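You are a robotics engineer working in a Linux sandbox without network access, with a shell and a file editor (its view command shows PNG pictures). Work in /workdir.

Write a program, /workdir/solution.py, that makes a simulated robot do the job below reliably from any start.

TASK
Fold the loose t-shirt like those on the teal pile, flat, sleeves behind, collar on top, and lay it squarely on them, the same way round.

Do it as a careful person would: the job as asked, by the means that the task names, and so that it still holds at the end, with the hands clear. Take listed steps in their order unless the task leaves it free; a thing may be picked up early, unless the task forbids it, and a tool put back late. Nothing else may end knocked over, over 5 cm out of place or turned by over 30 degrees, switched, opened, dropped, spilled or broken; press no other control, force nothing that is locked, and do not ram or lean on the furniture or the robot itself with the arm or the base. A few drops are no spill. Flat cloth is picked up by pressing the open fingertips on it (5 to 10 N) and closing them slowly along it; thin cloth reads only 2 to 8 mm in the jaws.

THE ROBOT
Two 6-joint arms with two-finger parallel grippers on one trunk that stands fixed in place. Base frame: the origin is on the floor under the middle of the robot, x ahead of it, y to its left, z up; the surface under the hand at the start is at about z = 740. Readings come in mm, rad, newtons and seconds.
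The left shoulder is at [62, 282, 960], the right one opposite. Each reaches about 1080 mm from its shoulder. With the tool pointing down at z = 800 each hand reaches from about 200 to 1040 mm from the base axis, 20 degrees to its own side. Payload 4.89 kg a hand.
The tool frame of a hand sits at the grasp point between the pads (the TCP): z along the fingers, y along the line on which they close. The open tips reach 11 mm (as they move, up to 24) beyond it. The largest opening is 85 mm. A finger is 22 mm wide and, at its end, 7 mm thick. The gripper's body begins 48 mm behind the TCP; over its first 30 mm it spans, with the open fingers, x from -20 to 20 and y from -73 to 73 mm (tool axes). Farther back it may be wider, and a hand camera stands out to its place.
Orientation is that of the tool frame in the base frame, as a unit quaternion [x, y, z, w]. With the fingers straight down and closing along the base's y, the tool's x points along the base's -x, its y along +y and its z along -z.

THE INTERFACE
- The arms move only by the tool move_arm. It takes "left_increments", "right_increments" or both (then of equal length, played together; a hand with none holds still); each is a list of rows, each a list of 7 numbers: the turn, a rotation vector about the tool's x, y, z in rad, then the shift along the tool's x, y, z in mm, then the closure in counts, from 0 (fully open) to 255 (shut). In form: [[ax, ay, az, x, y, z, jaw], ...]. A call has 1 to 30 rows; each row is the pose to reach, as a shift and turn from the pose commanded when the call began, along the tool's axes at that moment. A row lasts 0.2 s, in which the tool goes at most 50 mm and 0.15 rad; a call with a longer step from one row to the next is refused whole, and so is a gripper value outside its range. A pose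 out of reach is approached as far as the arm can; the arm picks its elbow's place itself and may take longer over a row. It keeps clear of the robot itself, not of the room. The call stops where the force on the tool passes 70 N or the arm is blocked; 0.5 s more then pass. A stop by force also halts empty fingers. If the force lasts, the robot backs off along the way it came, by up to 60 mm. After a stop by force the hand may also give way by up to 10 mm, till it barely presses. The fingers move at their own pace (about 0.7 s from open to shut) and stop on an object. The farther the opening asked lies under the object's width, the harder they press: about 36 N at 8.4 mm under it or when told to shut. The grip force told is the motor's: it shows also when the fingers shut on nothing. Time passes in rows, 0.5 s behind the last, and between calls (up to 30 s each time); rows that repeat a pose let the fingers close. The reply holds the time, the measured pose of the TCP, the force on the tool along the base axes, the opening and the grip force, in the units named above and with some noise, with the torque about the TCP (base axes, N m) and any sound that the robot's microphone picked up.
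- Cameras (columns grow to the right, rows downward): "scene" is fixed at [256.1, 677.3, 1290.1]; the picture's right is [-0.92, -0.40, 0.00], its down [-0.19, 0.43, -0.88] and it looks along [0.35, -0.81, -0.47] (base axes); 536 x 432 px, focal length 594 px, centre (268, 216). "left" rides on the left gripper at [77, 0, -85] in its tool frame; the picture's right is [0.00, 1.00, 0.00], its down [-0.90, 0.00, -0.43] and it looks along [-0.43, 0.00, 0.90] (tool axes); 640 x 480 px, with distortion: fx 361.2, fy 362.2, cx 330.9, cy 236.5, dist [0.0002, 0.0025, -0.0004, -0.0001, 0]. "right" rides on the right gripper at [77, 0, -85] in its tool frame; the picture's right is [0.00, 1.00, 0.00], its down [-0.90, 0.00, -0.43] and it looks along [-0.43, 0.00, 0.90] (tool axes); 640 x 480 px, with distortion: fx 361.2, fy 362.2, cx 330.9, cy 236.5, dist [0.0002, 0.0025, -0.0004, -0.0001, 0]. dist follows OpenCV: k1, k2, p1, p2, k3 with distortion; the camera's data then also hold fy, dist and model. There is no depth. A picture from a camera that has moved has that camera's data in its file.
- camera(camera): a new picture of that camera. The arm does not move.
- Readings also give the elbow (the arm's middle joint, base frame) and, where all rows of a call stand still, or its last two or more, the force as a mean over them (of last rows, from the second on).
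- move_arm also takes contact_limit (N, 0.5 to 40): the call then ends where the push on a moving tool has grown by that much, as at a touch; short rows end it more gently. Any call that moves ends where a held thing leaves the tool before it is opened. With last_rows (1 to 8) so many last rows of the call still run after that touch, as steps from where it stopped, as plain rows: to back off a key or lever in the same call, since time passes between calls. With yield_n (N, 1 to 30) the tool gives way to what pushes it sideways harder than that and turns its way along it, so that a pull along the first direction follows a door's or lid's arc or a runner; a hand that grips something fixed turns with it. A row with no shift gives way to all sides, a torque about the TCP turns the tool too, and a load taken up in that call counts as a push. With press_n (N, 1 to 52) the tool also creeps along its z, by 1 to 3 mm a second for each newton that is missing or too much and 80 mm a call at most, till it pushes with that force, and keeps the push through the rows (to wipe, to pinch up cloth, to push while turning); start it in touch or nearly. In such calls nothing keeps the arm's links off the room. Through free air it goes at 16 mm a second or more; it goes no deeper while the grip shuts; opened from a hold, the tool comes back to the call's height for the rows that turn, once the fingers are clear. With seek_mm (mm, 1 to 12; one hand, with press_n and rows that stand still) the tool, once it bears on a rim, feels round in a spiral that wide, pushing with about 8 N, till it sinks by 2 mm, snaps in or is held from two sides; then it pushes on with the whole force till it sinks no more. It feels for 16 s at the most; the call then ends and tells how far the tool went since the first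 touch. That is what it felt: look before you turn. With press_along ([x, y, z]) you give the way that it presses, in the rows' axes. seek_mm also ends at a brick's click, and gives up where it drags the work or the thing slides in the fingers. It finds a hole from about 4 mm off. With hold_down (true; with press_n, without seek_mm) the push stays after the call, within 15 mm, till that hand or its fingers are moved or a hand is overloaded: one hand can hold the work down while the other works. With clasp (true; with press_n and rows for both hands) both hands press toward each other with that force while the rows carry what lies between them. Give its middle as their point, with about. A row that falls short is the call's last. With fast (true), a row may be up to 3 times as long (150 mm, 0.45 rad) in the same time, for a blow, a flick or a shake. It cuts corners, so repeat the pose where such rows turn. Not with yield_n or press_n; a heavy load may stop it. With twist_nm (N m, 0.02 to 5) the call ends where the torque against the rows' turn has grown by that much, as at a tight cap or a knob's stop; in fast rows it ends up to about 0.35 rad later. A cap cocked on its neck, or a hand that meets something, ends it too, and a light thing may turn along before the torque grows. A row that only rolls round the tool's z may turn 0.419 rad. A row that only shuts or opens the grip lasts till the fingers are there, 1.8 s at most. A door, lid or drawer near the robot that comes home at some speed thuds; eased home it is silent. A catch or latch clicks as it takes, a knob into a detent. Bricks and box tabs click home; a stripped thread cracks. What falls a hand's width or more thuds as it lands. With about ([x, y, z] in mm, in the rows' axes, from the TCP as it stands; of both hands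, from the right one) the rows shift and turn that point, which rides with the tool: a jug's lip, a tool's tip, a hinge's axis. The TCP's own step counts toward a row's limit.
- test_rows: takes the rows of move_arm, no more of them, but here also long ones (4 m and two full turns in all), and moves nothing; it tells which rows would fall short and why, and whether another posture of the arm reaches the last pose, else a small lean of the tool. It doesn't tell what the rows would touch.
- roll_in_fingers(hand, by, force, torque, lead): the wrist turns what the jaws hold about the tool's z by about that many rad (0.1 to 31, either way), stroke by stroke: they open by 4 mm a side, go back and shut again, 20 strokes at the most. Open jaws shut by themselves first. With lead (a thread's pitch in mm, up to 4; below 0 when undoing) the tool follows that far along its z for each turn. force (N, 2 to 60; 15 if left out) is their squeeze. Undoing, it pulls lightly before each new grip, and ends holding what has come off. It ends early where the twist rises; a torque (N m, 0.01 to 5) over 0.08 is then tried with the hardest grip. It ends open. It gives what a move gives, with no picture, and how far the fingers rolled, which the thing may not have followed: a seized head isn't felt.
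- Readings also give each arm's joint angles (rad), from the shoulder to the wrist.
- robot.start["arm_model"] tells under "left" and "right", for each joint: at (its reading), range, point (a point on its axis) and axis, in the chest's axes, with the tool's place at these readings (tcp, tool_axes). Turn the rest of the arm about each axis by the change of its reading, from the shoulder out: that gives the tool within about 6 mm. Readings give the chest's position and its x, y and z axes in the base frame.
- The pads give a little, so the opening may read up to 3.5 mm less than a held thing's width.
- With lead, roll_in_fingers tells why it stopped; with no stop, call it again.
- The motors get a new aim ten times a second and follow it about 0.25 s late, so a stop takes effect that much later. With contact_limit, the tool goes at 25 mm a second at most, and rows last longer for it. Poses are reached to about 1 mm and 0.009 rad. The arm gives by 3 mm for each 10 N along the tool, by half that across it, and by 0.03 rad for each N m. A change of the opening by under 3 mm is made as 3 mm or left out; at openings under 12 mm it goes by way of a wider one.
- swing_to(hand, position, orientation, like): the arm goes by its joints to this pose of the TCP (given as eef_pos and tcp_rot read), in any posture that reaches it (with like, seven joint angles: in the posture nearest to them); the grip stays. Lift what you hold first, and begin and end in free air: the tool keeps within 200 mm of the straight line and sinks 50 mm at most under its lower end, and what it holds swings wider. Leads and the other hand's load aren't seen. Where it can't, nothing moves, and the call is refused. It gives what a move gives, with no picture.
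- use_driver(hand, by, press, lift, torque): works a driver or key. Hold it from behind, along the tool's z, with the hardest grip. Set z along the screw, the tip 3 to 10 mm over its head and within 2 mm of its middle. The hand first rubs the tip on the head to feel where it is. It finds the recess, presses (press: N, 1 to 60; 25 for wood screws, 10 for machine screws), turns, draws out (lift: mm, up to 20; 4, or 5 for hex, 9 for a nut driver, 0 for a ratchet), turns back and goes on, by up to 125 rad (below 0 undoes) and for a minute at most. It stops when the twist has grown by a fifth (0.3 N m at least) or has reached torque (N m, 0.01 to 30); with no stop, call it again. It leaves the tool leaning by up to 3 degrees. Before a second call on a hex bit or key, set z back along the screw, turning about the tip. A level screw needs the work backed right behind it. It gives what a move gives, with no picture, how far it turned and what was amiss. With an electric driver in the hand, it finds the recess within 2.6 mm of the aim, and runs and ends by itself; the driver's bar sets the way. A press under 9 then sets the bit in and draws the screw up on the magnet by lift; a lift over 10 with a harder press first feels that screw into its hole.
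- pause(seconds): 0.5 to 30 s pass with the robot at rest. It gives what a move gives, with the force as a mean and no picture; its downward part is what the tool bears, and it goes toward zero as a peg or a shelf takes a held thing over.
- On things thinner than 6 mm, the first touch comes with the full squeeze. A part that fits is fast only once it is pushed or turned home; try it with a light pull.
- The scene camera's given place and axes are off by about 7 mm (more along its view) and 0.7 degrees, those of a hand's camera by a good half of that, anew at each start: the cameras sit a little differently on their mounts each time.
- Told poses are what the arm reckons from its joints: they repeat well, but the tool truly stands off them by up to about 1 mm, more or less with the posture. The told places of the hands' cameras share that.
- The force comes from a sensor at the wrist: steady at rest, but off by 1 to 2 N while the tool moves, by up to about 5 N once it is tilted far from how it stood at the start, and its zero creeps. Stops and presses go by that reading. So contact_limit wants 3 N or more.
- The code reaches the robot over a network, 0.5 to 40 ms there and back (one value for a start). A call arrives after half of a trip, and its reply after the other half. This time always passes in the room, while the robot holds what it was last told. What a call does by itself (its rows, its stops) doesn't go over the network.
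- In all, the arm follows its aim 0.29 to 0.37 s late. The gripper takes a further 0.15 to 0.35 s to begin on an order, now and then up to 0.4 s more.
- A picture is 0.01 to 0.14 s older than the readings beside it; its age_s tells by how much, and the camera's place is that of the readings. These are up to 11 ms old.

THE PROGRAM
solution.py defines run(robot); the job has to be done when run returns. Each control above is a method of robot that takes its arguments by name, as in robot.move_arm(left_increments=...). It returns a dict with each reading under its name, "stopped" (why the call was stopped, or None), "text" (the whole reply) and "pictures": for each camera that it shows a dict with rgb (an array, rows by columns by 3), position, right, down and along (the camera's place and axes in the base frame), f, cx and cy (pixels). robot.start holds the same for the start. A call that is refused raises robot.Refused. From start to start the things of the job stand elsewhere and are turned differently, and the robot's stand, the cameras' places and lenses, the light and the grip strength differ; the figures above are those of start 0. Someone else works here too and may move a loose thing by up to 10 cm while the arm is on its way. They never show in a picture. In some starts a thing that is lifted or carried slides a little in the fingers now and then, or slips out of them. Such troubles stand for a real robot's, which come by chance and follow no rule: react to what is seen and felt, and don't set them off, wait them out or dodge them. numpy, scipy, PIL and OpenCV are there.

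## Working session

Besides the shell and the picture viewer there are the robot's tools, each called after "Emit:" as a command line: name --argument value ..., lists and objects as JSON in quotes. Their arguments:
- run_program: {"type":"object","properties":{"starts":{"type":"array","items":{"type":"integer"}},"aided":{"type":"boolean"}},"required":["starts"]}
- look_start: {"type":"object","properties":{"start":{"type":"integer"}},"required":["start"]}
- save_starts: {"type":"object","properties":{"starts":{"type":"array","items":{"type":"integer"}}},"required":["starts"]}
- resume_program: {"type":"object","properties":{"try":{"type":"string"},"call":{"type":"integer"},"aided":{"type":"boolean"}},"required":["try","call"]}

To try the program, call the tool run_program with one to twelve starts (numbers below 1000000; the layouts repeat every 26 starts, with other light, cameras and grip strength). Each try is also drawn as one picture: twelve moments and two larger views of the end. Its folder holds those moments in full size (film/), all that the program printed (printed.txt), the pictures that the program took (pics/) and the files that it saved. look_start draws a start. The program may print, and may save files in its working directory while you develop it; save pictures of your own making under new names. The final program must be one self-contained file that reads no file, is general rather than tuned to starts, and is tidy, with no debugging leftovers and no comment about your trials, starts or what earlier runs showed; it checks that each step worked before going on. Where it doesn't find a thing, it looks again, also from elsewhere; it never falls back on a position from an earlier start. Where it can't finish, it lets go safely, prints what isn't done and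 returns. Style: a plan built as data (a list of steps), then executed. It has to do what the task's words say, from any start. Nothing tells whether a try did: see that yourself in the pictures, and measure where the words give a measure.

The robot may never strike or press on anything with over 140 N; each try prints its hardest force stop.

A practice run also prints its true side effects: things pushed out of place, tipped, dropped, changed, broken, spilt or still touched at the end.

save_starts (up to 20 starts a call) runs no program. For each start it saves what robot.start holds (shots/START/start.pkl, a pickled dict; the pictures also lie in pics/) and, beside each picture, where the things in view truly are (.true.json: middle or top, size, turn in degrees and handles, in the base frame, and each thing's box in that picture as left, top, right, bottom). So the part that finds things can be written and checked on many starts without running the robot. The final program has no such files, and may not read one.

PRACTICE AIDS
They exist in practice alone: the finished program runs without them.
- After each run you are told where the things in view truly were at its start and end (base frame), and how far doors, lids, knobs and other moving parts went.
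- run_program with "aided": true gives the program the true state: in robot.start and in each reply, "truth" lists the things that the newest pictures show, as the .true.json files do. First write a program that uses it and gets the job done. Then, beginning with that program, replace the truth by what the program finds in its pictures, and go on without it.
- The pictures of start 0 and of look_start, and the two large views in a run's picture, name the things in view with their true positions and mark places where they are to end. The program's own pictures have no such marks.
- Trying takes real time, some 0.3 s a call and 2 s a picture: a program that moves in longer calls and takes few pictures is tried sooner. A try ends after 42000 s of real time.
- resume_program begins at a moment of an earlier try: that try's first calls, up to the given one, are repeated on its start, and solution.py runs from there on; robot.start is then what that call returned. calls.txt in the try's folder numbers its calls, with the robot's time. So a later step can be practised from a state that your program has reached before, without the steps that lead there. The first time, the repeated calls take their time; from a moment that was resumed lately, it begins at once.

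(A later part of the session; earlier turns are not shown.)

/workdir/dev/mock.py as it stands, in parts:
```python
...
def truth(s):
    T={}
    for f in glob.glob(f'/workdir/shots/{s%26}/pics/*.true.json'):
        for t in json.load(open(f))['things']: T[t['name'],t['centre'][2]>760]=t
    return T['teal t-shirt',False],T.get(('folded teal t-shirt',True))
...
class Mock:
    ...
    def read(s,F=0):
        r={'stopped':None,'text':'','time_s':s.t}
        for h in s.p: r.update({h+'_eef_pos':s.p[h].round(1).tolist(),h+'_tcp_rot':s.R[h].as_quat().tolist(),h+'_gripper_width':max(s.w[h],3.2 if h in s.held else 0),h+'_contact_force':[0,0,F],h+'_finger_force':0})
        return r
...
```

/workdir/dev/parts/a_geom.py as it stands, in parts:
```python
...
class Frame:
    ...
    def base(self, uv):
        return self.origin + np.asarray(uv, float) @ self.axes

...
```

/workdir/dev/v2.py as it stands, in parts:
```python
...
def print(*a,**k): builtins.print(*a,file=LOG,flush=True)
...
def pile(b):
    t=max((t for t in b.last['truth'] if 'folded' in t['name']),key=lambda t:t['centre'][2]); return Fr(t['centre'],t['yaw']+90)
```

View /workdir/dev/t.png

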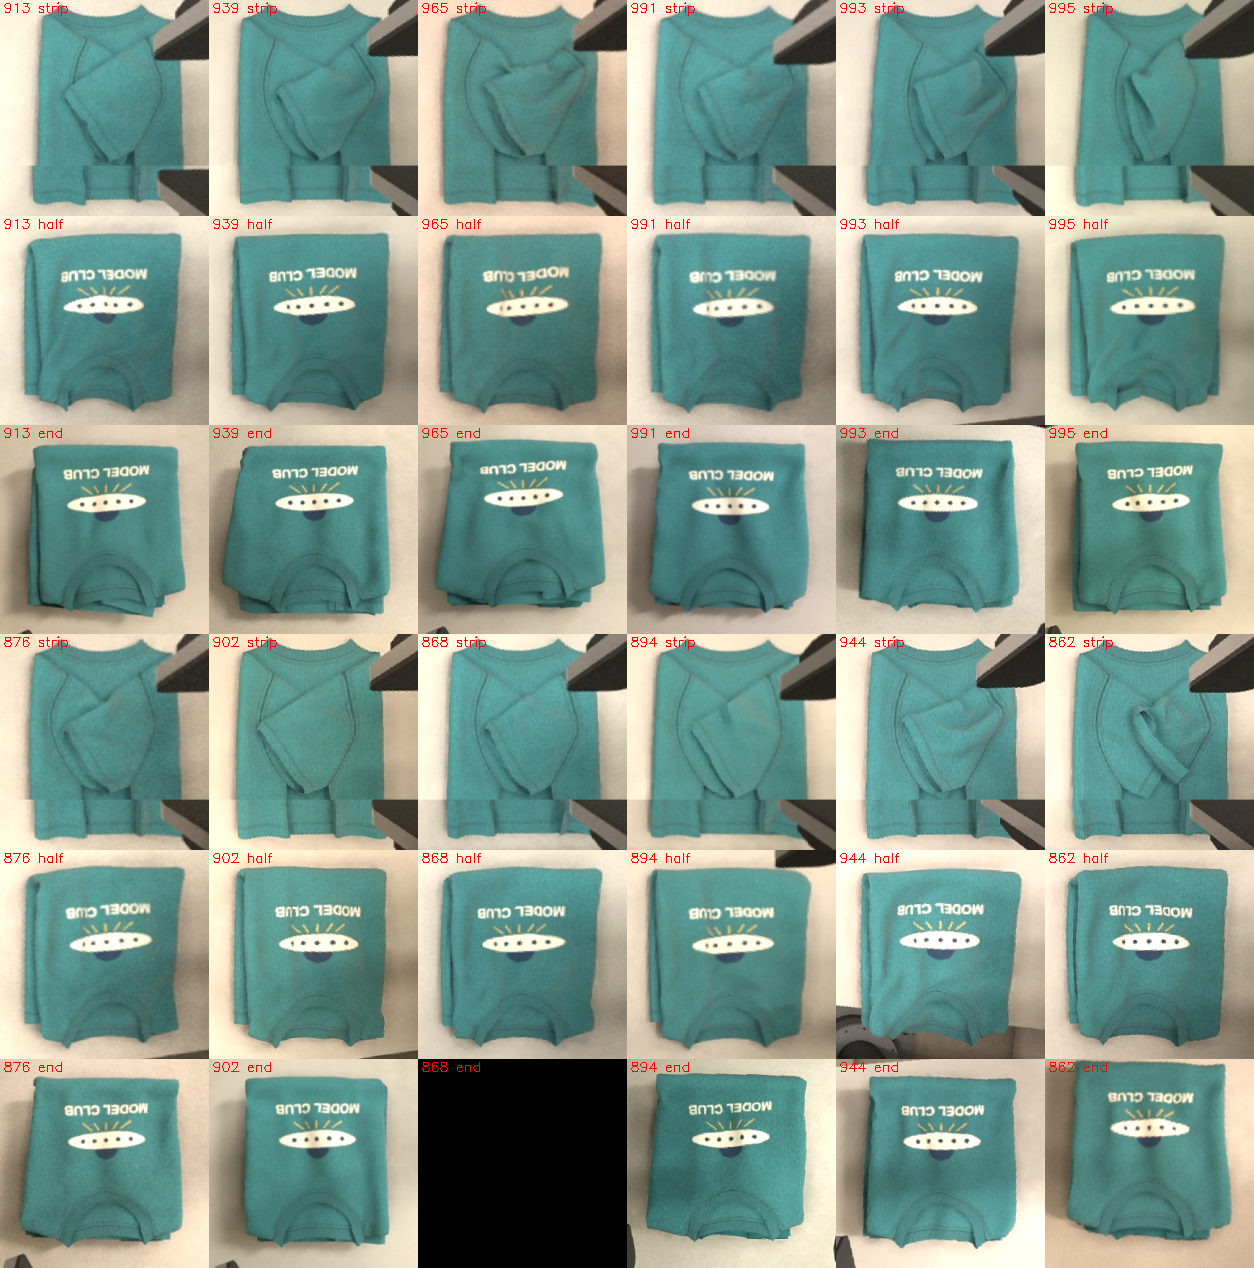

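```bash
cd /workdir; for s in 868 862 894; do echo == $s; sed -n '/^lay the shirt/,$p' runs/022_start$s/log.txt | cut -c1-330; done; tail -12 runs/022_start868/calls.txt | cut -c1-200
```

```text
== 868
lay the shirt on the pile t=91.5  
   mismatch 0.00 pile 0.00 0.00
   mismatch 0.00 pile 0.00 0.00
   no: left hand would fall short: row 18, 19, 20, 21, 22 (row 18: joint 3 at its end (1 is at the shoulder); short by 37.0 mm and 0.07 rad; no cle
   no: left hand would fall short: row 19, 20, 21, 22 (row 19: joint 3 at its end (1 is at the shoulder); short by 32.0 mm and 0.07 rad; no clear p
   no: left hand would fall short: row 20, 21, 22 (row 20: joint 3 at its end (1 is at the shoulder); short by 22.0 mm and 0.052 rad; no clear post
   no: left hand would fall short: row 19, 20, 21, 22 (row 19: joint 3 at its end (1 is at the shoulder); short by 5.0 mm and 0.017 rad; no clear p
   no: left hand would fall short: row 20, 21, 22 (row 20: joint 3 at its end (1 is at the shoulder); short by 10.0 mm and 0.017 rad; no clear post
   no: left hand would fall short: row 19, 20, 21, 22, 23 (row 19: the arm would meet the other arm; short by 30.0 mm and 0.07 rad; another posture
   no: left hand would fall short: row 19, 20, 21, 22, 23 (row 19: the arm would meet the other arm; short by 20.0 mm and 0.035 rad; another postur
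   # far [30. 34. 10.] near [ 0. 25. -5.]
   mismatch 0.02
   mismatch 0.01
   press 3  t=101.6 L[491. 174. 772.] Fz2.9 w38.5 g0.4 R[344. 148. 772.] Fz3.3 w38.1 g1.0 
   press 3  t=102.9 L[491. 174. 771.] Fz5.1 w38.5 g0.4 R[344. 148. 771.] Fz5.5 w38.1 g0.4 
   press 6  t=104.8 L[495. 158. 772.] Fz8.2 w5.3 g41.3 R[346. 132. 773.] Fz8.2 w7.7 g35.5 
   move 2  t=106.0 L[495. 157. 794.] Fz0.1 w5.3 g41.3 R[345. 131. 794.] Fz-0.3 w7.3 g33.5 
   move 11  t=108.9 L[ 506.   98. 1056.] Fz-0.2 w5.3 g40.7 R[ 356.   73. 1056.] Fz-0.9 w7.3 g33.3 
   move 29  t=115.4 L[ 543. -480. 1048.] Fz-0.7 w4.4 g40.9 R[ 536. -643. 1053.] Fz-0.5 w6.8 g31.7 
   move 14 NOT ARRIVED time_s: 118.3 left_eef_pos: [343.1, -478.5, 870.8] left_tcp_rot: [0.704, 0.671, -0.132, 0.19] left_contact_force: [-0.4, 0.2, -0.1] left_moment: [-0.08, -0.12, -0.05] left_gripper_width: 4.4 left_fing t=118.3 L[ 343. -478.  871.] Fz-0.1 w4.4 g41.0 R[ 333. -631.  863.] Fz-0.1 w6.8 g31.6 
   move 3 NOT ARRIVED time_s: 119.2 left_eef_pos: [343.0, -479.1, 870.2] left_tcp_rot: [0.704, 0.671, -0.135, 0.19] left_contact_force: [-0.6, -1.0, -0.9] left_moment: [-0.1, -0.08, -0.07] left_gripper_width: 4.4 left_fing t=119.2 L[ 343. -479.  870.] Fz-0.9 w4.4 g40.8 R[ 321. -631.  846.] Fz0.7 w6.8 g31.7 
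   move 2 NOT ARRIVED time_s: 120.1 left_eef_pos: [342.8, -479.3, 869.7] left_tcp_rot: [0.704, 0.671, -0.135, 0.19] left_contact_force: [-1.4, -2.6, -1.4] left_moment: [-0.03, -0.09, -0.06] left_gripper_width: 4.4 left_fin t=120.1 L[ 343. -479.  870.] Fz-1.4 w4.4 g41.0 R[ 313. -630.  834.] Fz1.6 w6.8 g31.8 
   move 54 NOT ARRIVED time_s: 121.0 left_eef_pos: [343.0, -479.3, 869.7] left_tcp_rot: [0.704, 0.671, -0.135, 0.19] left_contact_force: [-1.8, -2.6, -1.2] left_moment: [-0.03, -0.14, -0.04] left_gripper_width: 4.4 left_fin t=121.0 L[ 343. -479.  870.] Fz-1.2 w4.4 g40.6 R[ 313. -630.  834.] Fz2.0 w6.8 g31.3 
   TRUE own [[-635, 10, 46], [-710, 65, 55], [-599, 83, 64], [-590, 108, 49]] neck [-650, 27, 51] top 82.0 box [[-684, 267], [-753, 67], [-539, 11], [-493, 208]] open 0.28
   sides [-104.6  104.6] [-106.1  105.7] [-101.5  101. ] ends [-119.   112.6] [-128.3  115.4] [-108.5  120.4] [-120.7  118.6] [-110.   117.2] at [433.8  65.7] 99.9
   # STOP the shirt is not in sight
== 862
lay the shirt on the pile t=94.0  
   mismatch 0.00 pile 0.00 0.00
   mismatch 0.00 pile 0.00 0.00
   no: left hand would fall short: row 20, 21 (row 20: the arm would meet the other arm; short by 8.0 mm and 0.0 rad; another posture of the arm re
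   no: left hand would fall short: row 20, 21 (row 20: the arm would meet the other arm; short by 7.0 mm and 0.0 rad; another posture of the arm re
   no: left hand would fall short: row 21, 22 (row 21: the arm would meet the other arm; short by 36.0 mm and 0.035 rad; another posture of the arm
   no: left hand would fall short: row 21, 23, 24, 25 (row 21: the arm would meet the other arm; short by 39.0 mm and 0.052 rad; another posture of
   no: left hand would fall short: row 23, 24 (row 23: the arm would meet the other arm; short by 9.0 mm and 0.0 rad; another posture of the arm re
   no: left hand would fall short: row 23, 24 (row 23: the arm would meet the other arm; short by 9.0 mm and 0.0 rad; another posture of the arm re
   no: left hand would fall short: row 24, 25 (row 24: the arm would meet the other arm; short by 13.0 mm and 0.0 rad; another posture of the arm r
   no: left hand would fall short: row 24 (row 24: the arm would meet the other arm; short by 12.0 mm and 0.0 rad; another posture of the arm reach
   # far [10. 15. 10.] near [-30.  10.  10.]
   mismatch 0.00
   mismatch 0.09
   press 3  t=105.2 L[ 346. -138.  770.] Fz4.8 w37.9 g0.7 R[ 491. -176.  773.] Fz2.2 w37.7 g0.6 
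   press 3  t=106.4 L[ 346. -138.  770.] Fz6.3 w38.4 g1.4 R[ 492. -176.  771.] Fz4.9 w37.7 g0.0 
   press 6  t=108.2 L[ 350. -121.  772.] Fz9.4 w8.9 g26.8 R[ 496. -160.  772.] Fz8.1 w8.4 g20.9 
   move 2  t=109.3 L[ 349. -120.  793.] Fz-0.9 w8.4 g26.8 R[ 495. -160.  794.] Fz-0.7 w7.9 g20.5 
   move 11  t=112.2 L[ 364.  -64. 1045.] Fz-0.9 w8.4 g26.9 R[ 512. -101. 1046.] Fz-0.2 w7.9 g20.9 
   move 15  t=115.8 L[ 510. -300. 1045.] Fz-0.8 w7.9 g26.2 R[ 529. -453. 1046.] Fz-0.5 w7.9 g19.5 
   move 14  t=119.3 L[ 288. -330.  815.] Fz7.6 w7.9 g25.6 R[ 306. -481.  815.] Fz13.3 w7.7 g19.6 
   real 1214
check that it lies squarely t=124.1  
   TRUE own [[83, 28, 49], [77, -34, 50], [7, 37, 62], [0, 56, 50]] neck [88, -6, 49] top 73.0 box [[-133, 103], [-137, -104], [88, -103], [90, 100]] open 0.28
   TRUE pile [-5, -1, 31] -0.1
   real 19
== 894
lay the shirt on the pile t=91.6  
   mismatch 0.00 pile 0.00 0.00
   mismatch 0.00 pile 0.00 0.00
   no: left hand would fall short: row 18, 19, 20, 21, 22 (row 18: joint 3 at its end (1 is at the shoulder); short by 45.0 mm and 0.087 rad; no cl
   no: left hand would fall short: row 19, 20, 21, 22 (row 19: joint 3 at its end (1 is at the shoulder); short by 37.0 mm and 0.07 rad; no clear p
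   no: left hand would fall short: row 20, 21, 22 (row 20: joint 3 at its end (1 is at the shoulder); short by 24.0 mm and 0.052 rad; no clear post
   no: left hand would fall short: row 19, 20, 21, 22 (row 19: joint 3 at its end (1 is at the shoulder); short by 7.0 mm and 0.017 rad; no clear p
   no: left hand would fall short: row 20, 21, 22 (row 20: joint 3 at its end (1 is at the shoulder); short by 11.0 mm and 0.017 rad; no clear post
   no: left hand would fall short: row 19, 20, 21, 22, 23 (row 19: the arm would meet the other arm; short by 24.0 mm and 0.052 rad; another postur
   no: left hand would fall short: row 19, 20, 21, 22, 23 (row 19: the arm would meet the other arm; short by 16.0 mm and 0.035 rad; another postur
   no: left hand would fall short: row 19, 20, 21, 22, 23 (row 19: the arm would meet the other arm; short by 8.0 mm and 0.017 rad; another posture
   no: left hand would fall short: row 21, 22, 23 (row 21: the arm would meet the other arm; short by 12.0 mm and 0.0 rad; another posture of the a
   # far [30. 34. 10.] near [-15.  10.  10.]
   mismatch 0.03
   mismatch 0.02
   press 3  t=101.7 L[519. 166. 772.] Fz3.1 w38.4 g1.0 R[370. 143. 772.] Fz2.5 w37.9 g0.2 
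   press 3  t=103.0 L[520. 166. 771.] Fz5.8 w38.4 g1.3 R[371. 144. 771.] Fz5.5 w37.9 g0.3 
   press 6  t=104.8 L[522. 150. 773.] Fz7.4 w7.1 g27.2 R[373. 127. 773.] Fz7.5 w7.1 g31.8 
   move 2  t=105.8 L[522. 150. 795.] Fz0.1 w6.9 g25.5 R[372. 126. 795.] Fz-0.3 w6.9 g30.2 
   move 11  t=108.6 L[ 532.   90. 1060.] Fz-0.8 w6.9 g25.6 R[ 382.   66. 1060.] Fz0.2 w6.9 g29.9 
   move 29  t=115.1 L[ 544. -479. 1054.] Fz0.0 w6.4 g23.8 R[ 536. -641. 1056.] Fz-0.7 w6.4 g29.8 
   move 14  t=118.6 L[ 318. -482.  830.] Fz0.5 w6.0 g22.6 R[ 315. -634.  829.] Fz0.4 w6.4 g29.2 
   real 1143
check that it lies squarely t=123.6  
   TRUE own [[71, -5, 52], [81, -45, 56], [35, 16, 55], [-15, 63, 51]] neck [96, 3, 50] top 75.0 box [[-125, -105], [90, -117], [86, 105], [-116, 102]] open 0.28
   TRUE pile [-2, 2, 31] -0.2
   real 14
100 121.0 s move_arm
101 123.0 s move_arm
102 124.5 s move_arm
103 128.6 s move_arm
104 128.6 s camera
105 128.6 s camera
106 129.8 s move_arm
107 129.9 s camera
108 129.9 s camera
109 130.0 s camera
110 131.5 s move_arm
111 133.0 s move_arm
```

View /workdir/runs/022_start868/film.png

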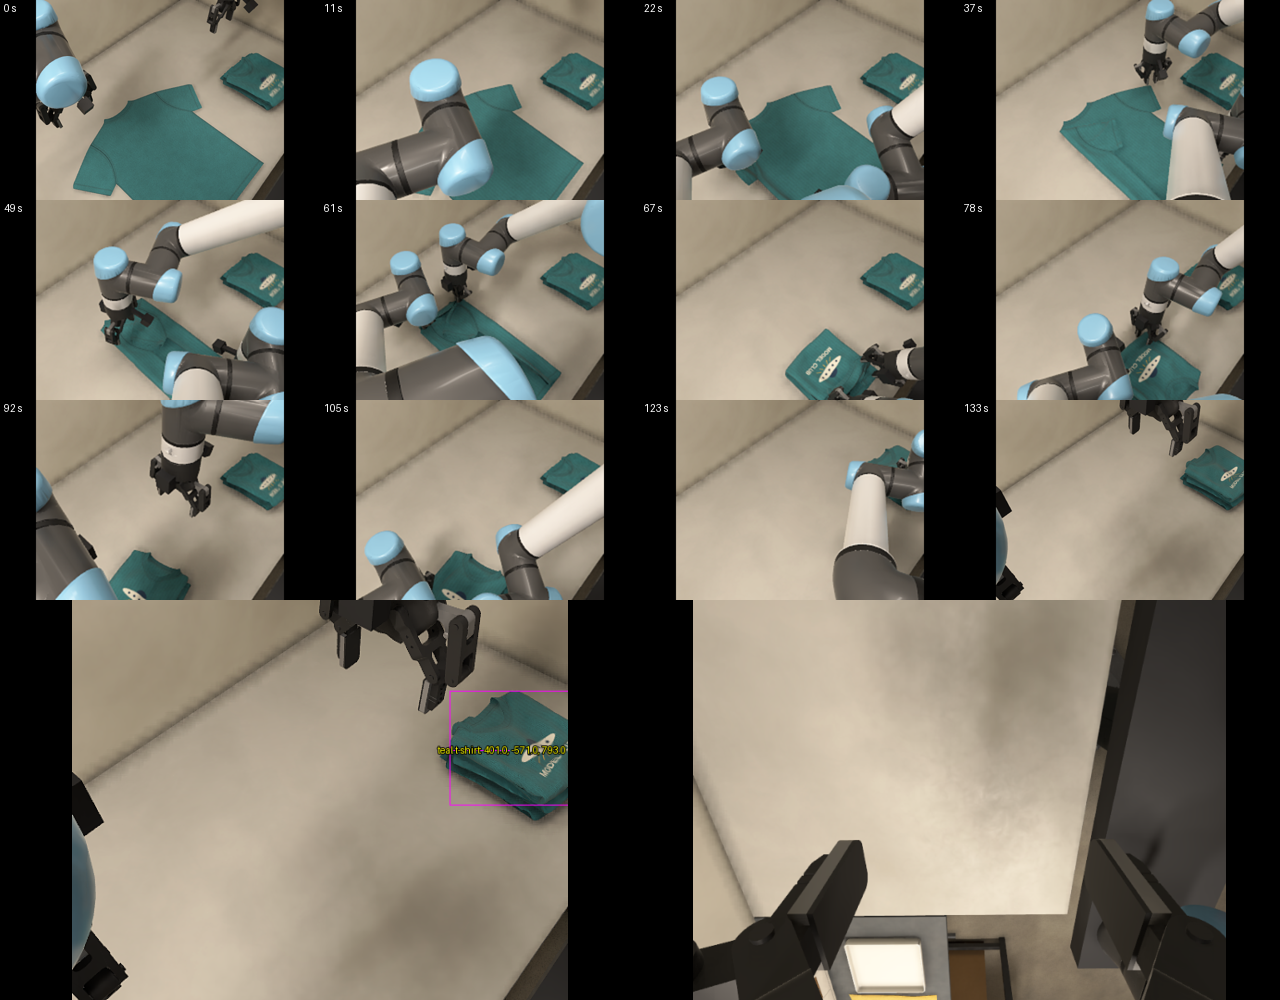

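```bash
cd /workdir; sed -n 94,101p runs/022_start868/calls.txt | cut -c1-400; cat runs/022_start868/printed.txt | head; for f in runs/01[4678]_start*/log.txt runs/02[02]_start*/log.txt; do d=$(dirname $f); s=${d##*start}; n=$(grep -h '# far' $f | tail -1 | sed 's/.*near//'); [ -z "$n" ] && continue; echo "${d#runs/} L$((s%26)) $n h=$(grep -A1 'find the pile' $f | tail -1 | sed 's/.* \([0-9.]*\) *\]$/\1/') $(grep 'move 14' $f | tail -1 | grep -oE 'Fz[-0-9.]+' | tr '\n' ' ') $(grep -c 'NOT ARR' $f) $(grep 'TRUE own' $f | tail -1 | sed 's/.*box//; s/open.*//; s/, /,/g') $(grep 'TRUE pile' $f | tail -1 | cut -c14-)"; done | sort -k3,6 | cut -c1-170
```

```text
94 106.0 s move_arm
95 108.9 s move_arm
96 115.4 s move_arm
97 118.3 s move_arm
98 119.2 s move_arm
99 120.1 s move_arm
100 121.0 s move_arm
101 123.0 s move_arm
Stopped: the shirt is not in sight. Not done: lay the shirt on the pile; check that it lies squarely
014_start241 L7  [ 0. 10. 10.] h= Fz0.6 Fz-0.2  1  [[-111,-99],[127,-117],[127,108],[-115,101]]  [-3, 2, 31] -0.1
014_start318 L6  [ 0. 10. 10.] h= Fz0.2 Fz0.7  0  [[-119,99],[-118,-98],[126,-105],[122,107]]  [0, 2, 31] 0.4
014_start323 L11  [ 0. 10. 10.] h= Fz1.2 Fz0.5  0  [[-107,107],[-117,-97],[120,-120],[139,99]]  [-2, 0, 31] 0.3
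016_start387 L23  [ 0. 10. 10.] h= Fz-0.6 Fz1.4  0  [[-119,-97],[101,-114],[116,89],[-119,103]]  [0, 0, 31] -0.1
016_start398 L8  [ 0. 10. 10.] h= Fz0.7 Fz0.0  0  [[-115,-98],[107,-101],[112,93],[-114,104]]  [0, 0, 31] 1.3
016_start436 L20  [ 0. 10. 10.] h= Fz0.7 Fz1.0  0  [[-116,104],[-114,-98],[102,-113],[87,123]]  [2, 1, 31] 0.6
016_start440 L24  [ 0. 10. 10.] h=40. Fz1.6 Fz0.6  0  [[-120,-107],[84,-120],[83,107],[-111,100]]  [0, 2, 31] 0.2
016_start444 L2  [ 0. 10. 10.] h=  2  [[40,-105],[70,93],[-52,96],[-72,-100]]  [-6, -1, 31] 0.0
016_start453 L11  [ 0. 10. 10.] h= Fz0.1 Fz1.5  0  [[-124,105],[-122,-98],[111,-91],[111,106]]  [-2, 1, 31] 0.3
016_start454 L12  [ 0. 10. 10.] h= Fz-0.2 Fz1.0  0  [[-112,103],[-119,-103],[96,-122],[117,97]]  [0, 2, 31] 0.4
016_start475 L7  [ 0. 10. 10.] h= Fz0.0 Fz0.8  0  [[-108,-108],[98,-100],[99,93],[-123,95]]  [0, 2, 31] 0.7
016_start497 L3  [ 0. 10. 10.] h= Fz0.4 Fz0.6  0  [[-119,-102],[95,-121],[122,80],[-113,99]]  [2, 2, 31] -0.3
016_start503 L9  [ 0. 10. 10.] h=  2  [[87,-86],[37,109],[-75,107],[-84,-102]]  [-3, 1, 31] -0.3
017_start522 L2  [ 0. 10. 10.] h= Fz0.6 Fz1.0  0  
017_start523 L3  [ 0. 10. 10.] h= Fz-0.1 Fz-0.2  0  
017_start528 L8  [ 0. 10. 10.] h= Fz-0.8 Fz-0.2  0  
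017_start529 L9  [ 0. 10. 10.] h= Fz1.2 Fz1.7  0  
017_start531 L11  [ 0. 10. 10.] h= Fz0.3 Fz0.9  0  
017_start535 L15  [ 0. 10. 10.] h= Fz0.1 Fz0.8  0  
017_start537 L17  [ 0. 10. 10.] h= Fz0.2 Fz1.7  0  
017_start541 L21  [ 0. 10. 10.] h= Fz0.8 Fz-1.2  0  
018_start548 L2  [ 0. 10. 10.] h= Fz1.5 Fz3.4  0  [[-112,-100],[124,-108],[130,98],[-111,104]]  [-1, 1, 31] -0.3
018_start549 L3  [ 0. 10. 10.] h= Fz0.6 Fz1.2  0  [[-113,-98],[108,-123],[125,85],[-109,97]]  [0, 3, 31] -0.6
018_start561 L15  [ 0. 10. 10.] h= Fz-0.1 Fz0.2  0  [[-120,-97],[107,-124],[124,92],[-115,102]]  [-2, 2, 31] 0.3
018_start575 L3  [ 0. 10. 10.] h= Fz1.0 Fz0.4  0  [[-116,-107],[113,-115],[108,85],[-123,95]]  [1, 2, 31] -0.3
018_start601 L3  [ 0. 10. 10.] h= Fz0.8 Fz0.2  0  [[-114,-104],[119,-93],[120,101],[-114,96]]  [1, 3, 31] -0.1
018_start619 L21  [ 0. 10. 10.] h= Fz-0.3 Fz0.5  0  [[-119,-102],[120,-105],[119,101],[-116,100]]  [1, 2, 31] 0.3
020_start627 L3  [ 0. 10. 10.] h= Fz0.7 Fz0.6  0  [[-120,-106],[108,-118],[123,75],[-116,102]]  [-7, 5, 31] -3.9
020_start631 L7  [ 0. 10. 10.] h= Fz1.1 Fz0.8  0  [[-115,-103],[119,-103],[118,88],[-119,95]]  [-2, 3, 31] 0.6
020_start639 L15  [ 0. 10. 10.] h= Fz0.8 Fz0.0  0  [[-110,-103],[119,-114],[118,99],[-114,103]]  [-1, 2, 31] 0.1
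020_start653 L3  [ 0. 10. 10.] h= Fz0.9 Fz0.7  0  [[-113,-103],[128,-103],[118,89],[-122,101]]  [0, 2, 31] -0.3
020_start671 L21  [ 0. 10. 10.] h= Fz0.2 Fz0.1  0  [[-118,-97],[122,-108],[123,98],[-116,103]]  [0, 1, 31] 0.9
020_start679 L3  [ 0. 10. 10.] h= Fz0.1 Fz0.8  0  [[-115,-98],[129,-109],[114,105],[-123,100]]  [2, 5, 31] -0.3
020_start682 L6  [ 0. 10. 10.] h= Fz0.2 Fz0.7  0  [[-124,97],[-113,-101],[123,-103],[115,112]]  [3, 1, 31] 0.4
022_start876 L18  [ 0. 10. 10.] h= Fz-0.4 Fz0.1  0  [[-118,-97],[104,-114],[110,94],[-116,102]]  [1, 2, 31] -0.2
022_start902 L18  [ 0. 10. 10.] h= Fz0.8 Fz2.6  0  [[-118,-96],[96,-94],[114,101],[-112,101]]  [0, 1, 31] -0.3
022_start913 L3  [ 0. 10. 10.] h= Fz0.1 Fz0.8  0  [[-109,-99],[108,-111],[83,113],[-114,98]]  [2, 2, 31] -0.4
022_start939 L3  [ 0. 10. 10.] h= Fz0.7 Fz1.0  0  [[-110,-104],[116,-110],[119,99],[-117,100]]  [1, 4, 31] -0.0
022_start944 L8  [ 0. 10. 10.] h= Fz1.1 Fz0.2  0  [[-121,-99],[101,-113],[107,85],[-118,100]]  [-2, -2, 31] 0.5
022_start965 L3  [ 0. 10. 10.] h= Fz0.2 Fz-0.3  0  [[-121,-100],[106,-107],[104,96],[-120,98]]  [1, 2, 31] -0.6
022_start991 L3  [ 0. 10. 10.] h= Fz-0.7 Fz0.3  0  [[-119,-101],[104,-108],[93,103],[-119,100]]  [0, 2, 31] -0.2
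022_start995 L7  [ 0. 10. 10.] h= Fz1.7 Fz1.7  0  [[-121,-100],[111,-108],[104,101],[-120,98]]  [-2, 3, 31] 0.6
014_start284 L24  [ 0. 22. 10.] h= Fz0.8 Fz1.1  1  [[-114,-106],[111,-138],[130,90],[-108,109]]  [1, 2, 31] 0.1
020_start662 L12  [ 0. 22. 10.] h= Fz-0.1 Fz1.4  0  [[-114,99],[-124,-101],[93,-118],[122,85]]  [2, 2, 31] 0.2
018_start572 L0  [ 0. 25. -5.] h= Fz-0.5 Fz1.4  0  [[-119,101],[-120,-99],[114,-113],[110,90]]  [0, 1, 31] -0.5
018_start598 L0  [ 0. 25. -5.] h= Fz2.6 Fz0.3  0  [[-115,101],[-115,-95],[123,-101],[114,112]]  [0, 1, 31] -0.4
022_start868 L10  [ 0. 25. -5.] h= Fz-0.1 Fz-0.1  4  [[-684,267],[-753,67],[-539,11],[-493,208]]  [-2, 4, 31] -0.6
014_start230 L22  [-15.  10.  10.] h= Fz1.8 Fz1.2  2  [[-117,100],[-121,-101],[114,-116],[118,112]]  [-1, 1, 31] 0.5
014_start244 L10  [-15.  10.  10.] h= Fz-0.2 Fz0.8  1  [[-119,-104],[96,-122],[117,83],[-122,99]]  [-2, 4, 31] -0.5
016_start481 L13  [-15.  10.  10.] h= Fz0.4 Fz1.3  0  [[-124,-98],[95,-111],[104,82],[-112,103]]  [-1, 1, 31] 0.2
017_start520 L0  [-15.  10.  10.] h= Fz-0.2 Fz0.4  0  
017_start521 L1  [-15.  10.  10.] h= Fz2.1 Fz2.3  0  
017_start525 L5  [-15.  10.  10.] h= Fz1.0 Fz1.8  0  
017_start533 L13  [-15.  10.  10.] h= Fz4.2 Fz1.3  0  
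018_start546 L0  [-15.  10.  10.] h= Fz0.1 Fz-0.2  0  [[-119,105],[-119,-102],[108,-109],[109,109]]  [1, 1, 31] -0.5
018_start551 L5  [-15.  10.  10.] h= Fz1.1 Fz-0.2  0  [[-124,96],[-127,-105],[96,-126],[109,83]]  [-2, 1, 31] -0.5
018_start577 L5  [-15.  10.  10.] h= Fz7.9 Fz13.0  0  [[-122,106],[-129,-110],[100,-128],[118,85]]  [1, 0, 31] -0.3
018_start603 L5  [-15.  10.  10.] h= Fz0.9 Fz1.2  0  [[-112,96],[-123,-103],[100,-120],[129,77]]  [0, 0, 31] -0.4
020_start660 L10  [-15.  10.  10.] h= Fz-0.6 Fz0.8  0  [[-118,102],[-119,-99],[116,-91],[110,109]]  [-3, -1, 31] -0.1
020_start676 L0  [-15.  10.  10.] h= Fz0.2 Fz0.3  0  [[-117,103],[-123,-94],[103,-119],[117,101]]  [0, 1, 31] -0.3
020_start681 L5  [-15.  10.  10.] h= Fz3.1 Fz2.3  0  [[-118,94],[-120,-101],[112,-108],[110,89]]  [-1, 0, 31] -0.1
022_start993 L5  [-15.  10.  10.] h=38. Fz0.4 Fz0.6  0  [[-121,98],[-124,-101],[98,-116],[105,103]]  [0, 2, 31] -0.3
020_start629 L5  [-15.  10.  10.] h=40. Fz1.3 Fz0.5  0  [[-120,100],[-119,-100],[110,-112],[101,108]]  [-1, 1, 31] -0.3
022_start894 L10  [-15.  10.  10.] h=46. Fz0.5 Fz0.4  0  [[-125,-105],[90,-117],[86,105],[-116,102]]  [-2, 2, 31] -0.2
014_start233 L25  [-30.  10.  10.] h= Fz0.9 Fz4.9  0  [[-118,107],[-123,-104],[120,-111],[118,116]]  [-2, 1, 31] 0.9
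014_start264 L4  [-30.  10.  10.] h= Fz0.9 Fz0.4  2  [[-119,104],[-107,-95],[129,-109],[120,110]]  [-2, 1, 31] 0.0
016_start498 L4  [-30.  10.  10.] h= Fz9.6 Fz10.9  0  [[-129,103],[-128,-104],[109,-111],[102,97]]  [-2, 2, 31] -0.1
022_start862 L4  [-30.  10.  10.] h= Fz7.6 Fz13.3  0  [[-133,103],[-137,-104],[88,-103],[90,100]]  [-5, -1, 31] -0.1
```

```bash
cd /workdir; cat dev/kin.py
```

```text
import pickle,json,numpy as np
from scipy.spatial.transform import Rotation as Rot
ST=pickle.load(open('/workdir/shots/0/start.pkl','rb'))
J=[0,1,3,4,5,6]
def rotm(a,t):
    K=np.array([[0,-a[2],a[1]],[a[2],0,-a[0]],[-a[1],a[0],0]]); return np.eye(3)+np.sin(t)*K+(1-np.cos(t))*K@K
class Arm:
    def __init__(s,h):
        m=ST['arm_model'][h]; s.at=np.array(m['at'])[J]; s.rng=np.array(m['range'])[J]
        s.pt=np.array(m['point'])[J]+[0,0,960]; s.ax=np.array(m['axis'])[J]; s.ax/=np.linalg.norm(s.ax,axis=1)[:,None]
        s.tcp=np.array(m['tcp'])+[0,0,960]; s.R0=Rot.from_matrix(np.array(m['tool_axes']).T).as_matrix()
    def fk(s,q):
        R=np.eye(3); t=np.zeros(3); P=[];A=[]
        for i in range(6):
            P.append(R@s.pt[i]+t); A.append(R@s.ax[i]); M=rotm(A[-1],q[i]-s.at[i]); R=M@R; t=M@(t-P[-1])+P[-1]
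        return R@s.tcp+t,R@s.R0,np.array(P),np.array(A)
    def ik(s,p,R,q=None):
        q=(s.at if q is None else q).copy(); R=R.as_matrix()
        for it in range(80):
            x,M,P,A=s.fk(q); e=np.r_[p-x,200*Rot.from_matrix(R@M.T).as_rotvec()]
            if np.linalg.norm(e)<.3: break
            Jm=np.vstack([np.cross(A,x-P).T,200*A.T]); d=np.linalg.solve(Jm.T@Jm+200*np.eye(6),Jm.T@e)
            q=np.clip(q+d*min(1,.3/np.abs(d).max()),s.rng[:,0],s.rng[:,1])
        return q,np.linalg.norm(e)
    def caps(s,q):
        x,M,P,A=s.fk(q); sh=P[1]; el=P[2]; off=sh-P[0]; z=M[:,2]
        return {'base':(P[0]-[0,0,160],P[0]+[0,0,20],65),'sh':(P[0],sh,62),'upper':(sh,el+off,58),'elbow':(el,el+off,60),'fore':(el,P[3],45),'w1':(P[3],P[4],45),'w2':(P[4],P[5],45),'w3':(P[5]-30*z,x-70*z,45),'cam':(x+M@[77,-15,-95],x+M@[77,15,-95],25),'fing':(x-60*z,x+10*z,20)}
ARM={h:Arm(h) for h in('left','right')}
def segd(a,b,c,d):
    t=np.linspace(0,1,25)[:,None]; P=a+t*(b-a); u=np.clip((P-c)@(d-c)/max((d-c)@(d-c),1e-9),0,1)[:,None]
    return np.linalg.norm(P-c-u*(d-c),axis=1).min()
def gap(ql,qr):
    A=ARM['left'].caps(ql);B=ARM['right'].caps(qr)
    return min((round(segd(a[0],a[1],b[0],b[1])-a[2]-b[2]),k,l) for k,a in A.items() for l,b in B.items())
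def selfgap(h,q):
    A=ARM[h].caps(q)
    return min((round(segd(*A[k][:2],*A[l][:2])-A[k][2]-A[l][2]),k,l) for k in('base','sh','upper') for l in('w1','w2','w3','cam','fing'))
def layout(s):
    return json.load(open(f'/workdir/shots/{s}/pics/000_scene.true.json'))['things']
```

```bash
cd /workdir; cat > dev/near.py <<'E'
import sys,numpy as np
sys.path.insert(0,'/workdir/dev'); import kin,mock
g={}; exec(''.join(open('/workdir/dev/parts/'+f).read() for f in('a_geom.py','b_see.py','c_move.py','d_job.py')),g)
Frame=g['Frame']
def gaps(L,far,near,blend=(0,200)):
    t,pl=mock.truth(L); pile=Frame(pl['centre'][:2],pl['yaw']+90); end=Frame(pile.base((24-120,0)),pile.yaw+180)
    far,near=np.array(far,float),np.array(near,float)
    rows=[np.r_[end.base((-b,0)),38+h,end.yaw,near+(far-near)*np.clip((b-blend[0])/(blend[1]-blend[0]),0,1)] for b,h in g['LAY']]
    rows+=g['way_out'](rows[-1])
    P=g['line_paths'](g['CHANGED'],rows); q={}; out=[]; E=0
    for h in P:
        a=kin.ARM[h]; q[h]=a.at
        s=g['Pose'](a.tcp,g['DOWN'],0)
        for k in np.linspace(0,1,8): p=g['between'](s,P[h][0],k); q[h]=a.ik(p.place,p.turn,q[h])[0]
    for i in range(len(rows)):
        for h in P: q[h],e=kin.ARM[h].ik(P[h][i].place,P[h][i].turn,q[h]); E=max(E,e)
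        out.append(kin.gap(q['left'],q['right'])+(i,))
    return min(out),round(E)
if __name__=='__main__':
  for L,far in ((10,(30,34,10)),(4,(10,15,10)),(25,(10,15,10)),(5,(10,15,10)),(0,(10,15,10)),(22,(10,15,10)),(13,(10,15,10)),(12,(25,22,10)),(24,(25,22,10)),(1,(10,15,10))):
    print('L',L,mock.truth(L)[1]['centre'],mock.truth(L)[1]['yaw'])
    for near in ((0,10,10),(0,22,10),(0,25,-5),(0,34,10),(0,10,-5),(0,22,22),(-15,10,10),(-15,22,10),(-15,25,-5),(-30,10,10)):
        print('   ',near,gaps(L,far,near),gaps(L,far,near,(60,200)))
E
python3 dev/near.py
```

```text
L 10 [404.0, -559.0, 771.0] -92.0
    (0, 10, 10) ((-37, 'w1', 'upper', 16), 0) ((-37, 'w1', 'upper', 16), 26)
    (0, 22, 10) ((-20, 'w2', 'upper', 16), 0) ((-20, 'w2', 'upper', 16), 0)
    (0, 25, -5) ((-15, 'w2', 'upper', 16), 0) ((-15, 'w2', 'upper', 16), 0)
    (0, 34, 10) ((-12, 'w2', 'sh', 16), 0) ((-12, 'w2', 'sh', 16), 0)
    (0, 10, -5) ((-30, 'w1', 'upper', 16), 0) ((-30, 'w1', 'upper', 16), 26)
    (0, 22, 22) ((-20, 'w2', 'upper', 16), 0) ((-20, 'w2', 'upper', 16), 0)
    (-15, 10, 10) ((28, 'w1', 'upper', 16), 0) ((28, 'w1', 'upper', 16), 145)
    (-15, 22, 10) ((33, 'w2', 'upper', 16), 0) ((33, 'w2', 'upper', 16), 0)
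    (-15, 25, -5) ((41, 'w2', 'upper', 16), 0) ((41, 'w2', 'upper', 16), 0)
    (-30, 10, 10) ((89, 'w1', 'upper', 16), 112) ((89, 'w1', 'upper', 16), 230)
L 4 [380.0, -396.0, 771.0] -83.0
    (0, 10, 10) ((-25, 'w3', 'sh', 16), 0) ((-25, 'w3', 'sh', 16), 0)
    (0, 22, 10) ((-12, 'w3', 'sh', 16), 0) ((-12, 'w3', 'sh', 16), 0)
    (0, 25, -5) ((-8, 'w3', 'sh', 16), 0) ((-8, 'w3', 'sh', 16), 0)
    (0, 34, 10) ((1, 'w3', 'sh', 17), 0) ((1, 'w3', 'sh', 17), 0)
    (0, 10, -5) ((-17, 'w3', 'sh', 16), 0) ((-17, 'w3', 'sh', 16), 0)
    (0, 22, 22) ((-9, 'w3', 'sh', 16), 0) ((-9, 'w3', 'sh', 16), 0)
    (-15, 10, 10) ((22, 'w3', 'sh', 16), 0) ((22, 'w3', 'sh', 16), 0)
    (-15, 22, 10) ((23, 'w3', 'sh', 16), 0) ((23, 'w3', 'sh', 16), 0)
    (-15, 25, -5) ((39, 'w3', 'sh', 16), 0) ((39, 'w3', 'sh', 16), 0)
    (-30, 10, 10) ((63, 'w3', 'sh', 16), 0) ((63, 'w3', 'sh', 16), 0)
L 25 [403.0, -457.0, 771.0] -90.0
    (0, 10, 10) ((-6, 'w2', 'upper', 16), 0) ((-6, 'w2', 'upper', 16), 0)
    (0, 22, 10) ((0, 'w3', 'sh', 16), 0) ((0, 'w3', 'sh', 16), 0)
    (0, 25, -5) ((10, 'w2', 'sh', 16), 0) ((10, 'w2', 'sh', 16), 0)
    (0, 34, 10) ((11, 'w3', 'sh', 16), 0) ((11, 'w3', 'sh', 16), 0)
    (0, 10, -5) ((4, 'w2', 'upper', 16), 0) ((4, 'w2', 'upper', 16), 0)
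    (0, 22, 22) ((-1, 'w3', 'sh', 16), 0) ((-1, 'w3', 'sh', 16), 0)
    (-15, 10, 10) ((48, 'w3', 'sh', 16), 0) ((48, 'w3', 'sh', 16), 0)
    (-15, 22, 10) ((45, 'w3', 'sh', 16), 0) ((45, 'w3', 'sh', 16), 0)
    (-15, 25, -5) ((61, 'w3', 'sh', 16), 0) ((61, 'w3', 'sh', 16), 0)
    (-30, 10, 10) ((87, 'w3', 'w3', 12), 0) ((87, 'w3', 'w3', 9), 0)
L 5 [431.0, -449.0, 771.0] -78.0
    (0, 10, 10) ((-3, 'w2', 'upper', 16), 0) ((-3, 'w2', 'upper', 16), 0)
    (0, 22, 10) ((4, 'w2', 'sh', 16), 0) ((4, 'w2', 'sh', 16), 0)
    (0, 25, -5) ((9, 'w2', 'sh', 16), 0) ((9, 'w2', 'sh', 16), 0)
    (0, 34, 10) ((6, 'w2', 'sh', 16), 0) ((6, 'w2', 'sh', 16), 0)
    (0, 10, -5) ((6, 'w1', 'upper', 16), 0) ((6, 'w1', 'upper', 16), 0)
    (0, 22, 22) ((2, 'w2', 'sh', 16), 0) ((2, 'w2', 'sh', 16), 0)
    (-15, 10, 10) ((57, 'cam', 'sh', 16), 0) ((57, 'cam', 'sh', 16), 0)
    (-15, 22, 10) ((58, 'cam', 'sh', 16), 0) ((58, 'cam', 'sh', 16), 0)
    (-15, 25, -5) ((66, 'w2', 'sh', 16), 0) ((66, 'w2', 'sh', 16), 0)
    (-30, 10, 10) ((87, 'w3', 'w3', 12), 0) ((87, 'w3', 'w3', 9), 0)
L 0 [463.0, -438.0, 771.0] -67.0
    (0, 10, 10) ((8, 'w1', 'upper', 16), 0) ((8, 'w1', 'upper', 16), 0)
    (0, 22, 10) ((10, 'w2', 'upper', 16), 0) ((10, 'w2', 'upper', 16), 0)
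    (0, 25, -5) ((16, 'w2', 'upper', 16), 0) ((16, 'w2', 'upper', 16), 0)
    (0, 34, 10) ((9, 'w2', 'sh', 16), 0) ((9, 'w2', 'sh', 16), 0)
    (0, 10, -5) ((9, 'w3', 'w1', 16), 0) ((9, 'w3', 'w1', 16), 0)
    (0, 22, 22) ((7, 'w2', 'upper', 16), 0) ((7, 'w2', 'upper', 16), 0)
    (-15, 10, 10) ((72, 'w1', 'upper', 16), 0) ((72, 'w1', 'upper', 16), 0)
    (-15, 22, 10) ((68, 'w2', 'upper', 16), 0) ((68, 'w2', 'upper', 16), 0)
    (-15, 25, -5) ((66, 'w3', 'w1', 16), 0) ((66, 'w3', 'w1', 16), 0)
    (-30, 10, 10) ((87, 'w3', 'w3', 12), 0) ((87, 'w3', 'w3', 9), 0)
L 22 [431.0, -419.0, 771.0] -64.0
    (0, 10, 10) ((-15, 'w1', 'upper', 16), 0) ((-15, 'w1', 'upper', 16), 0)
    (0, 22, 10) ((-17, 'w2', 'upper', 16), 0) ((-17, 'w2', 'upper', 16), 0)
    (0, 25, -5) ((-13, 'w2', 'sh', 16), 0) ((-13, 'w2', 'sh', 16), 0)
    (0, 34, 10) ((-21, 'w2', 'sh', 16), 0) ((-21, 'w2', 'sh', 16), 0)
    (0, 10, -5) ((-8, 'w1', 'upper', 16), 0) ((-8, 'w1', 'upper', 16), 0)
    (0, 22, 22) ((-19, 'w2', 'upper', 16), 0) ((-19, 'w2', 'upper', 16), 0)
    (-15, 10, 10) ((38, 'cam', 'sh', 16), 0) ((38, 'cam', 'sh', 16), 0)
    (-15, 22, 10) ((35, 'cam', 'sh', 16), 0) ((35, 'cam', 'sh', 16), 0)
    (-15, 25, -5) ((43, 'cam', 'sh', 17), 0) ((43, 'cam', 'sh', 17), 0)
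    (-30, 10, 10) ((78, 'cam', 'sh', 16), 0) ((78, 'cam', 'sh', 16), 0)
L 13 [365.0, -282.0, 771.0] -98.0
    (0, 10, 10) ((76, 'w3', 'sh', 16), 12) ((76, 'w3', 'sh', 16), 12)
    (0, 22, 10) ((94, 'w3', 'sh', 16), 12) ((94, 'w3', 'sh', 16), 12)
    (0, 25, -5) ((86, 'w3', 'w3', 12), 0) ((86, 'w3', 'w3', 9), 0)
    (0, 34, 10) ((95, 'w3', 'w3', 0), 12) ((95, 'w3', 'w3', 0), 12)
    (0, 10, -5) ((62, 'w3', 'w3', 13), 0) ((62, 'w3', 'w3', 9), 0)
    (0, 22, 22) ((90, 'w2', 'upper', 16), 6) ((90, 'w2', 'upper', 16), 6)
    (-15, 10, 10) ((87, 'w3', 'w3', 12), 0) ((87, 'w3', 'w3', 9), 0)
    (-15, 22, 10) ((95, 'w3', 'w3', 0), 0) ((95, 'w3', 'w3', 0), 0)
    (-15, 25, -5) ((86, 'w3', 'w3', 12), 0) ((86, 'w3', 'w3', 9), 0)
    (-30, 10, 10) ((87, 'w3', 'w3', 12), 0) ((87, 'w3', 'w3', 9), 0)
L 12 [534.0, -489.0, 771.0] -60.0
    (0, 10, 10) ((51, 'w1', 'upper', 16), 28) ((51, 'w1', 'upper', 16), 28)
    (0, 22, 10) ((32, 'w1', 'upper', 16), 0) ((32, 'w1', 'upper', 16), 0)
    (0, 25, -5) ((37, 'w1', 'upper', 16), 0) ((37, 'w1', 'upper', 16), 0)
    (0, 34, 10) ((27, 'w1', 'upper', 16), 0) ((27, 'w1', 'upper', 16), 0)
    (0, 10, -5) ((5, 'w3', 'w1', 15), 28) ((5, 'w3', 'w1', 15), 28)
    (0, 22, 22) ((25, 'w1', 'upper', 16), 0) ((25, 'w1', 'upper', 16), 0)
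    (-15, 10, 10) ((76, 'w3', 'w1', 16), 0) ((76, 'w3', 'w1', 16), 0)
    (-15, 22, 10) ((90, 'w1', 'upper', 16), 0) ((90, 'w1', 'upper', 16), 0)
    (-15, 25, -5) ((57, 'w3', 'w1', 16), 0) ((57, 'w3', 'w1', 16), 0)
    (-30, 10, 10) ((86, 'w3', 'w2', 15), 0) ((86, 'w3', 'w2', 15), 0)
L 24 [438.0, -489.0, 771.0] -100.0
    (0, 10, 10) ((38, 'w1', 'upper', 16), 0) ((38, 'w1', 'upper', 16), 0)
    (0, 22, 10) ((57, 'w2', 'sh', 16), 0) ((57, 'w2', 'sh', 16), 0)
    (0, 25, -5) ((69, 'w2', 'sh', 16), 0) ((69, 'w2', 'sh', 16), 0)
    (0, 34, 10) ((66, 'w3', 'sh', 16), 0) ((66, 'w3', 'sh', 16), 0)
    (0, 10, -5) ((40, 'w3', 'w2', 16), 0) ((40, 'w3', 'w2', 16), 0)
    (0, 22, 22) ((52, 'w3', 'sh', 16), 0) ((52, 'w3', 'sh', 16), 0)
    (-15, 10, 10) ((87, 'w3', 'w3', 13), 0) ((87, 'w3', 'w3', 9), 0)
    (-15, 22, 10) ((100, 'w3', 'sh', 16), 0) ((100, 'w3', 'sh', 16), 0)
    (-15, 25, -5) ((86, 'w3', 'w3', 13), 0) ((86, 'w3', 'w3', 9), 0)
    (-30, 10, 10) ((87, 'w3', 'w3', 13), 0) ((86, 'w3', 'w3', 13), 170)
L 1 [416.0, -367.0, 771.0] -98.0
    (0, 10, 10) ((61, 'w3', 'sh', 16), 0) ((61, 'w3', 'sh', 16), 0)
    (0, 22, 10) ((76, 'w3', 'sh', 16), 0) ((76, 'w3', 'sh', 16), 0)
    (0, 25, -5) ((86, 'w3', 'w3', 12), 0) ((86, 'w3', 'w3', 9), 0)
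    (0, 34, 10) ((89, 'w3', 'sh', 16), 0) ((89, 'w3', 'sh', 16), 0)
    (0, 10, -5) ((60, 'w2', 'w2', 16), 0) ((60, 'w2', 'w2', 16), 0)
    (0, 22, 22) ((74, 'w3', 'sh', 16), 0) ((74, 'w3', 'sh', 16), 0)
    (-15, 10, 10) ((87, 'w3', 'w3', 12), 0) ((87, 'w3', 'w3', 9), 0)
    (-15, 22, 10) ((94, 'w3', 'w3', 2), 0) ((94, 'w3', 'w3', 2), 0)
    (-15, 25, -5) ((86, 'w3', 'w3', 12), 0) ((86, 'w3', 'w3', 9), 0)
    (-30, 10, 10) ((87, 'w3', 'w3', 12), 0) ((87, 'w3', 'w3', 9), 0)
```

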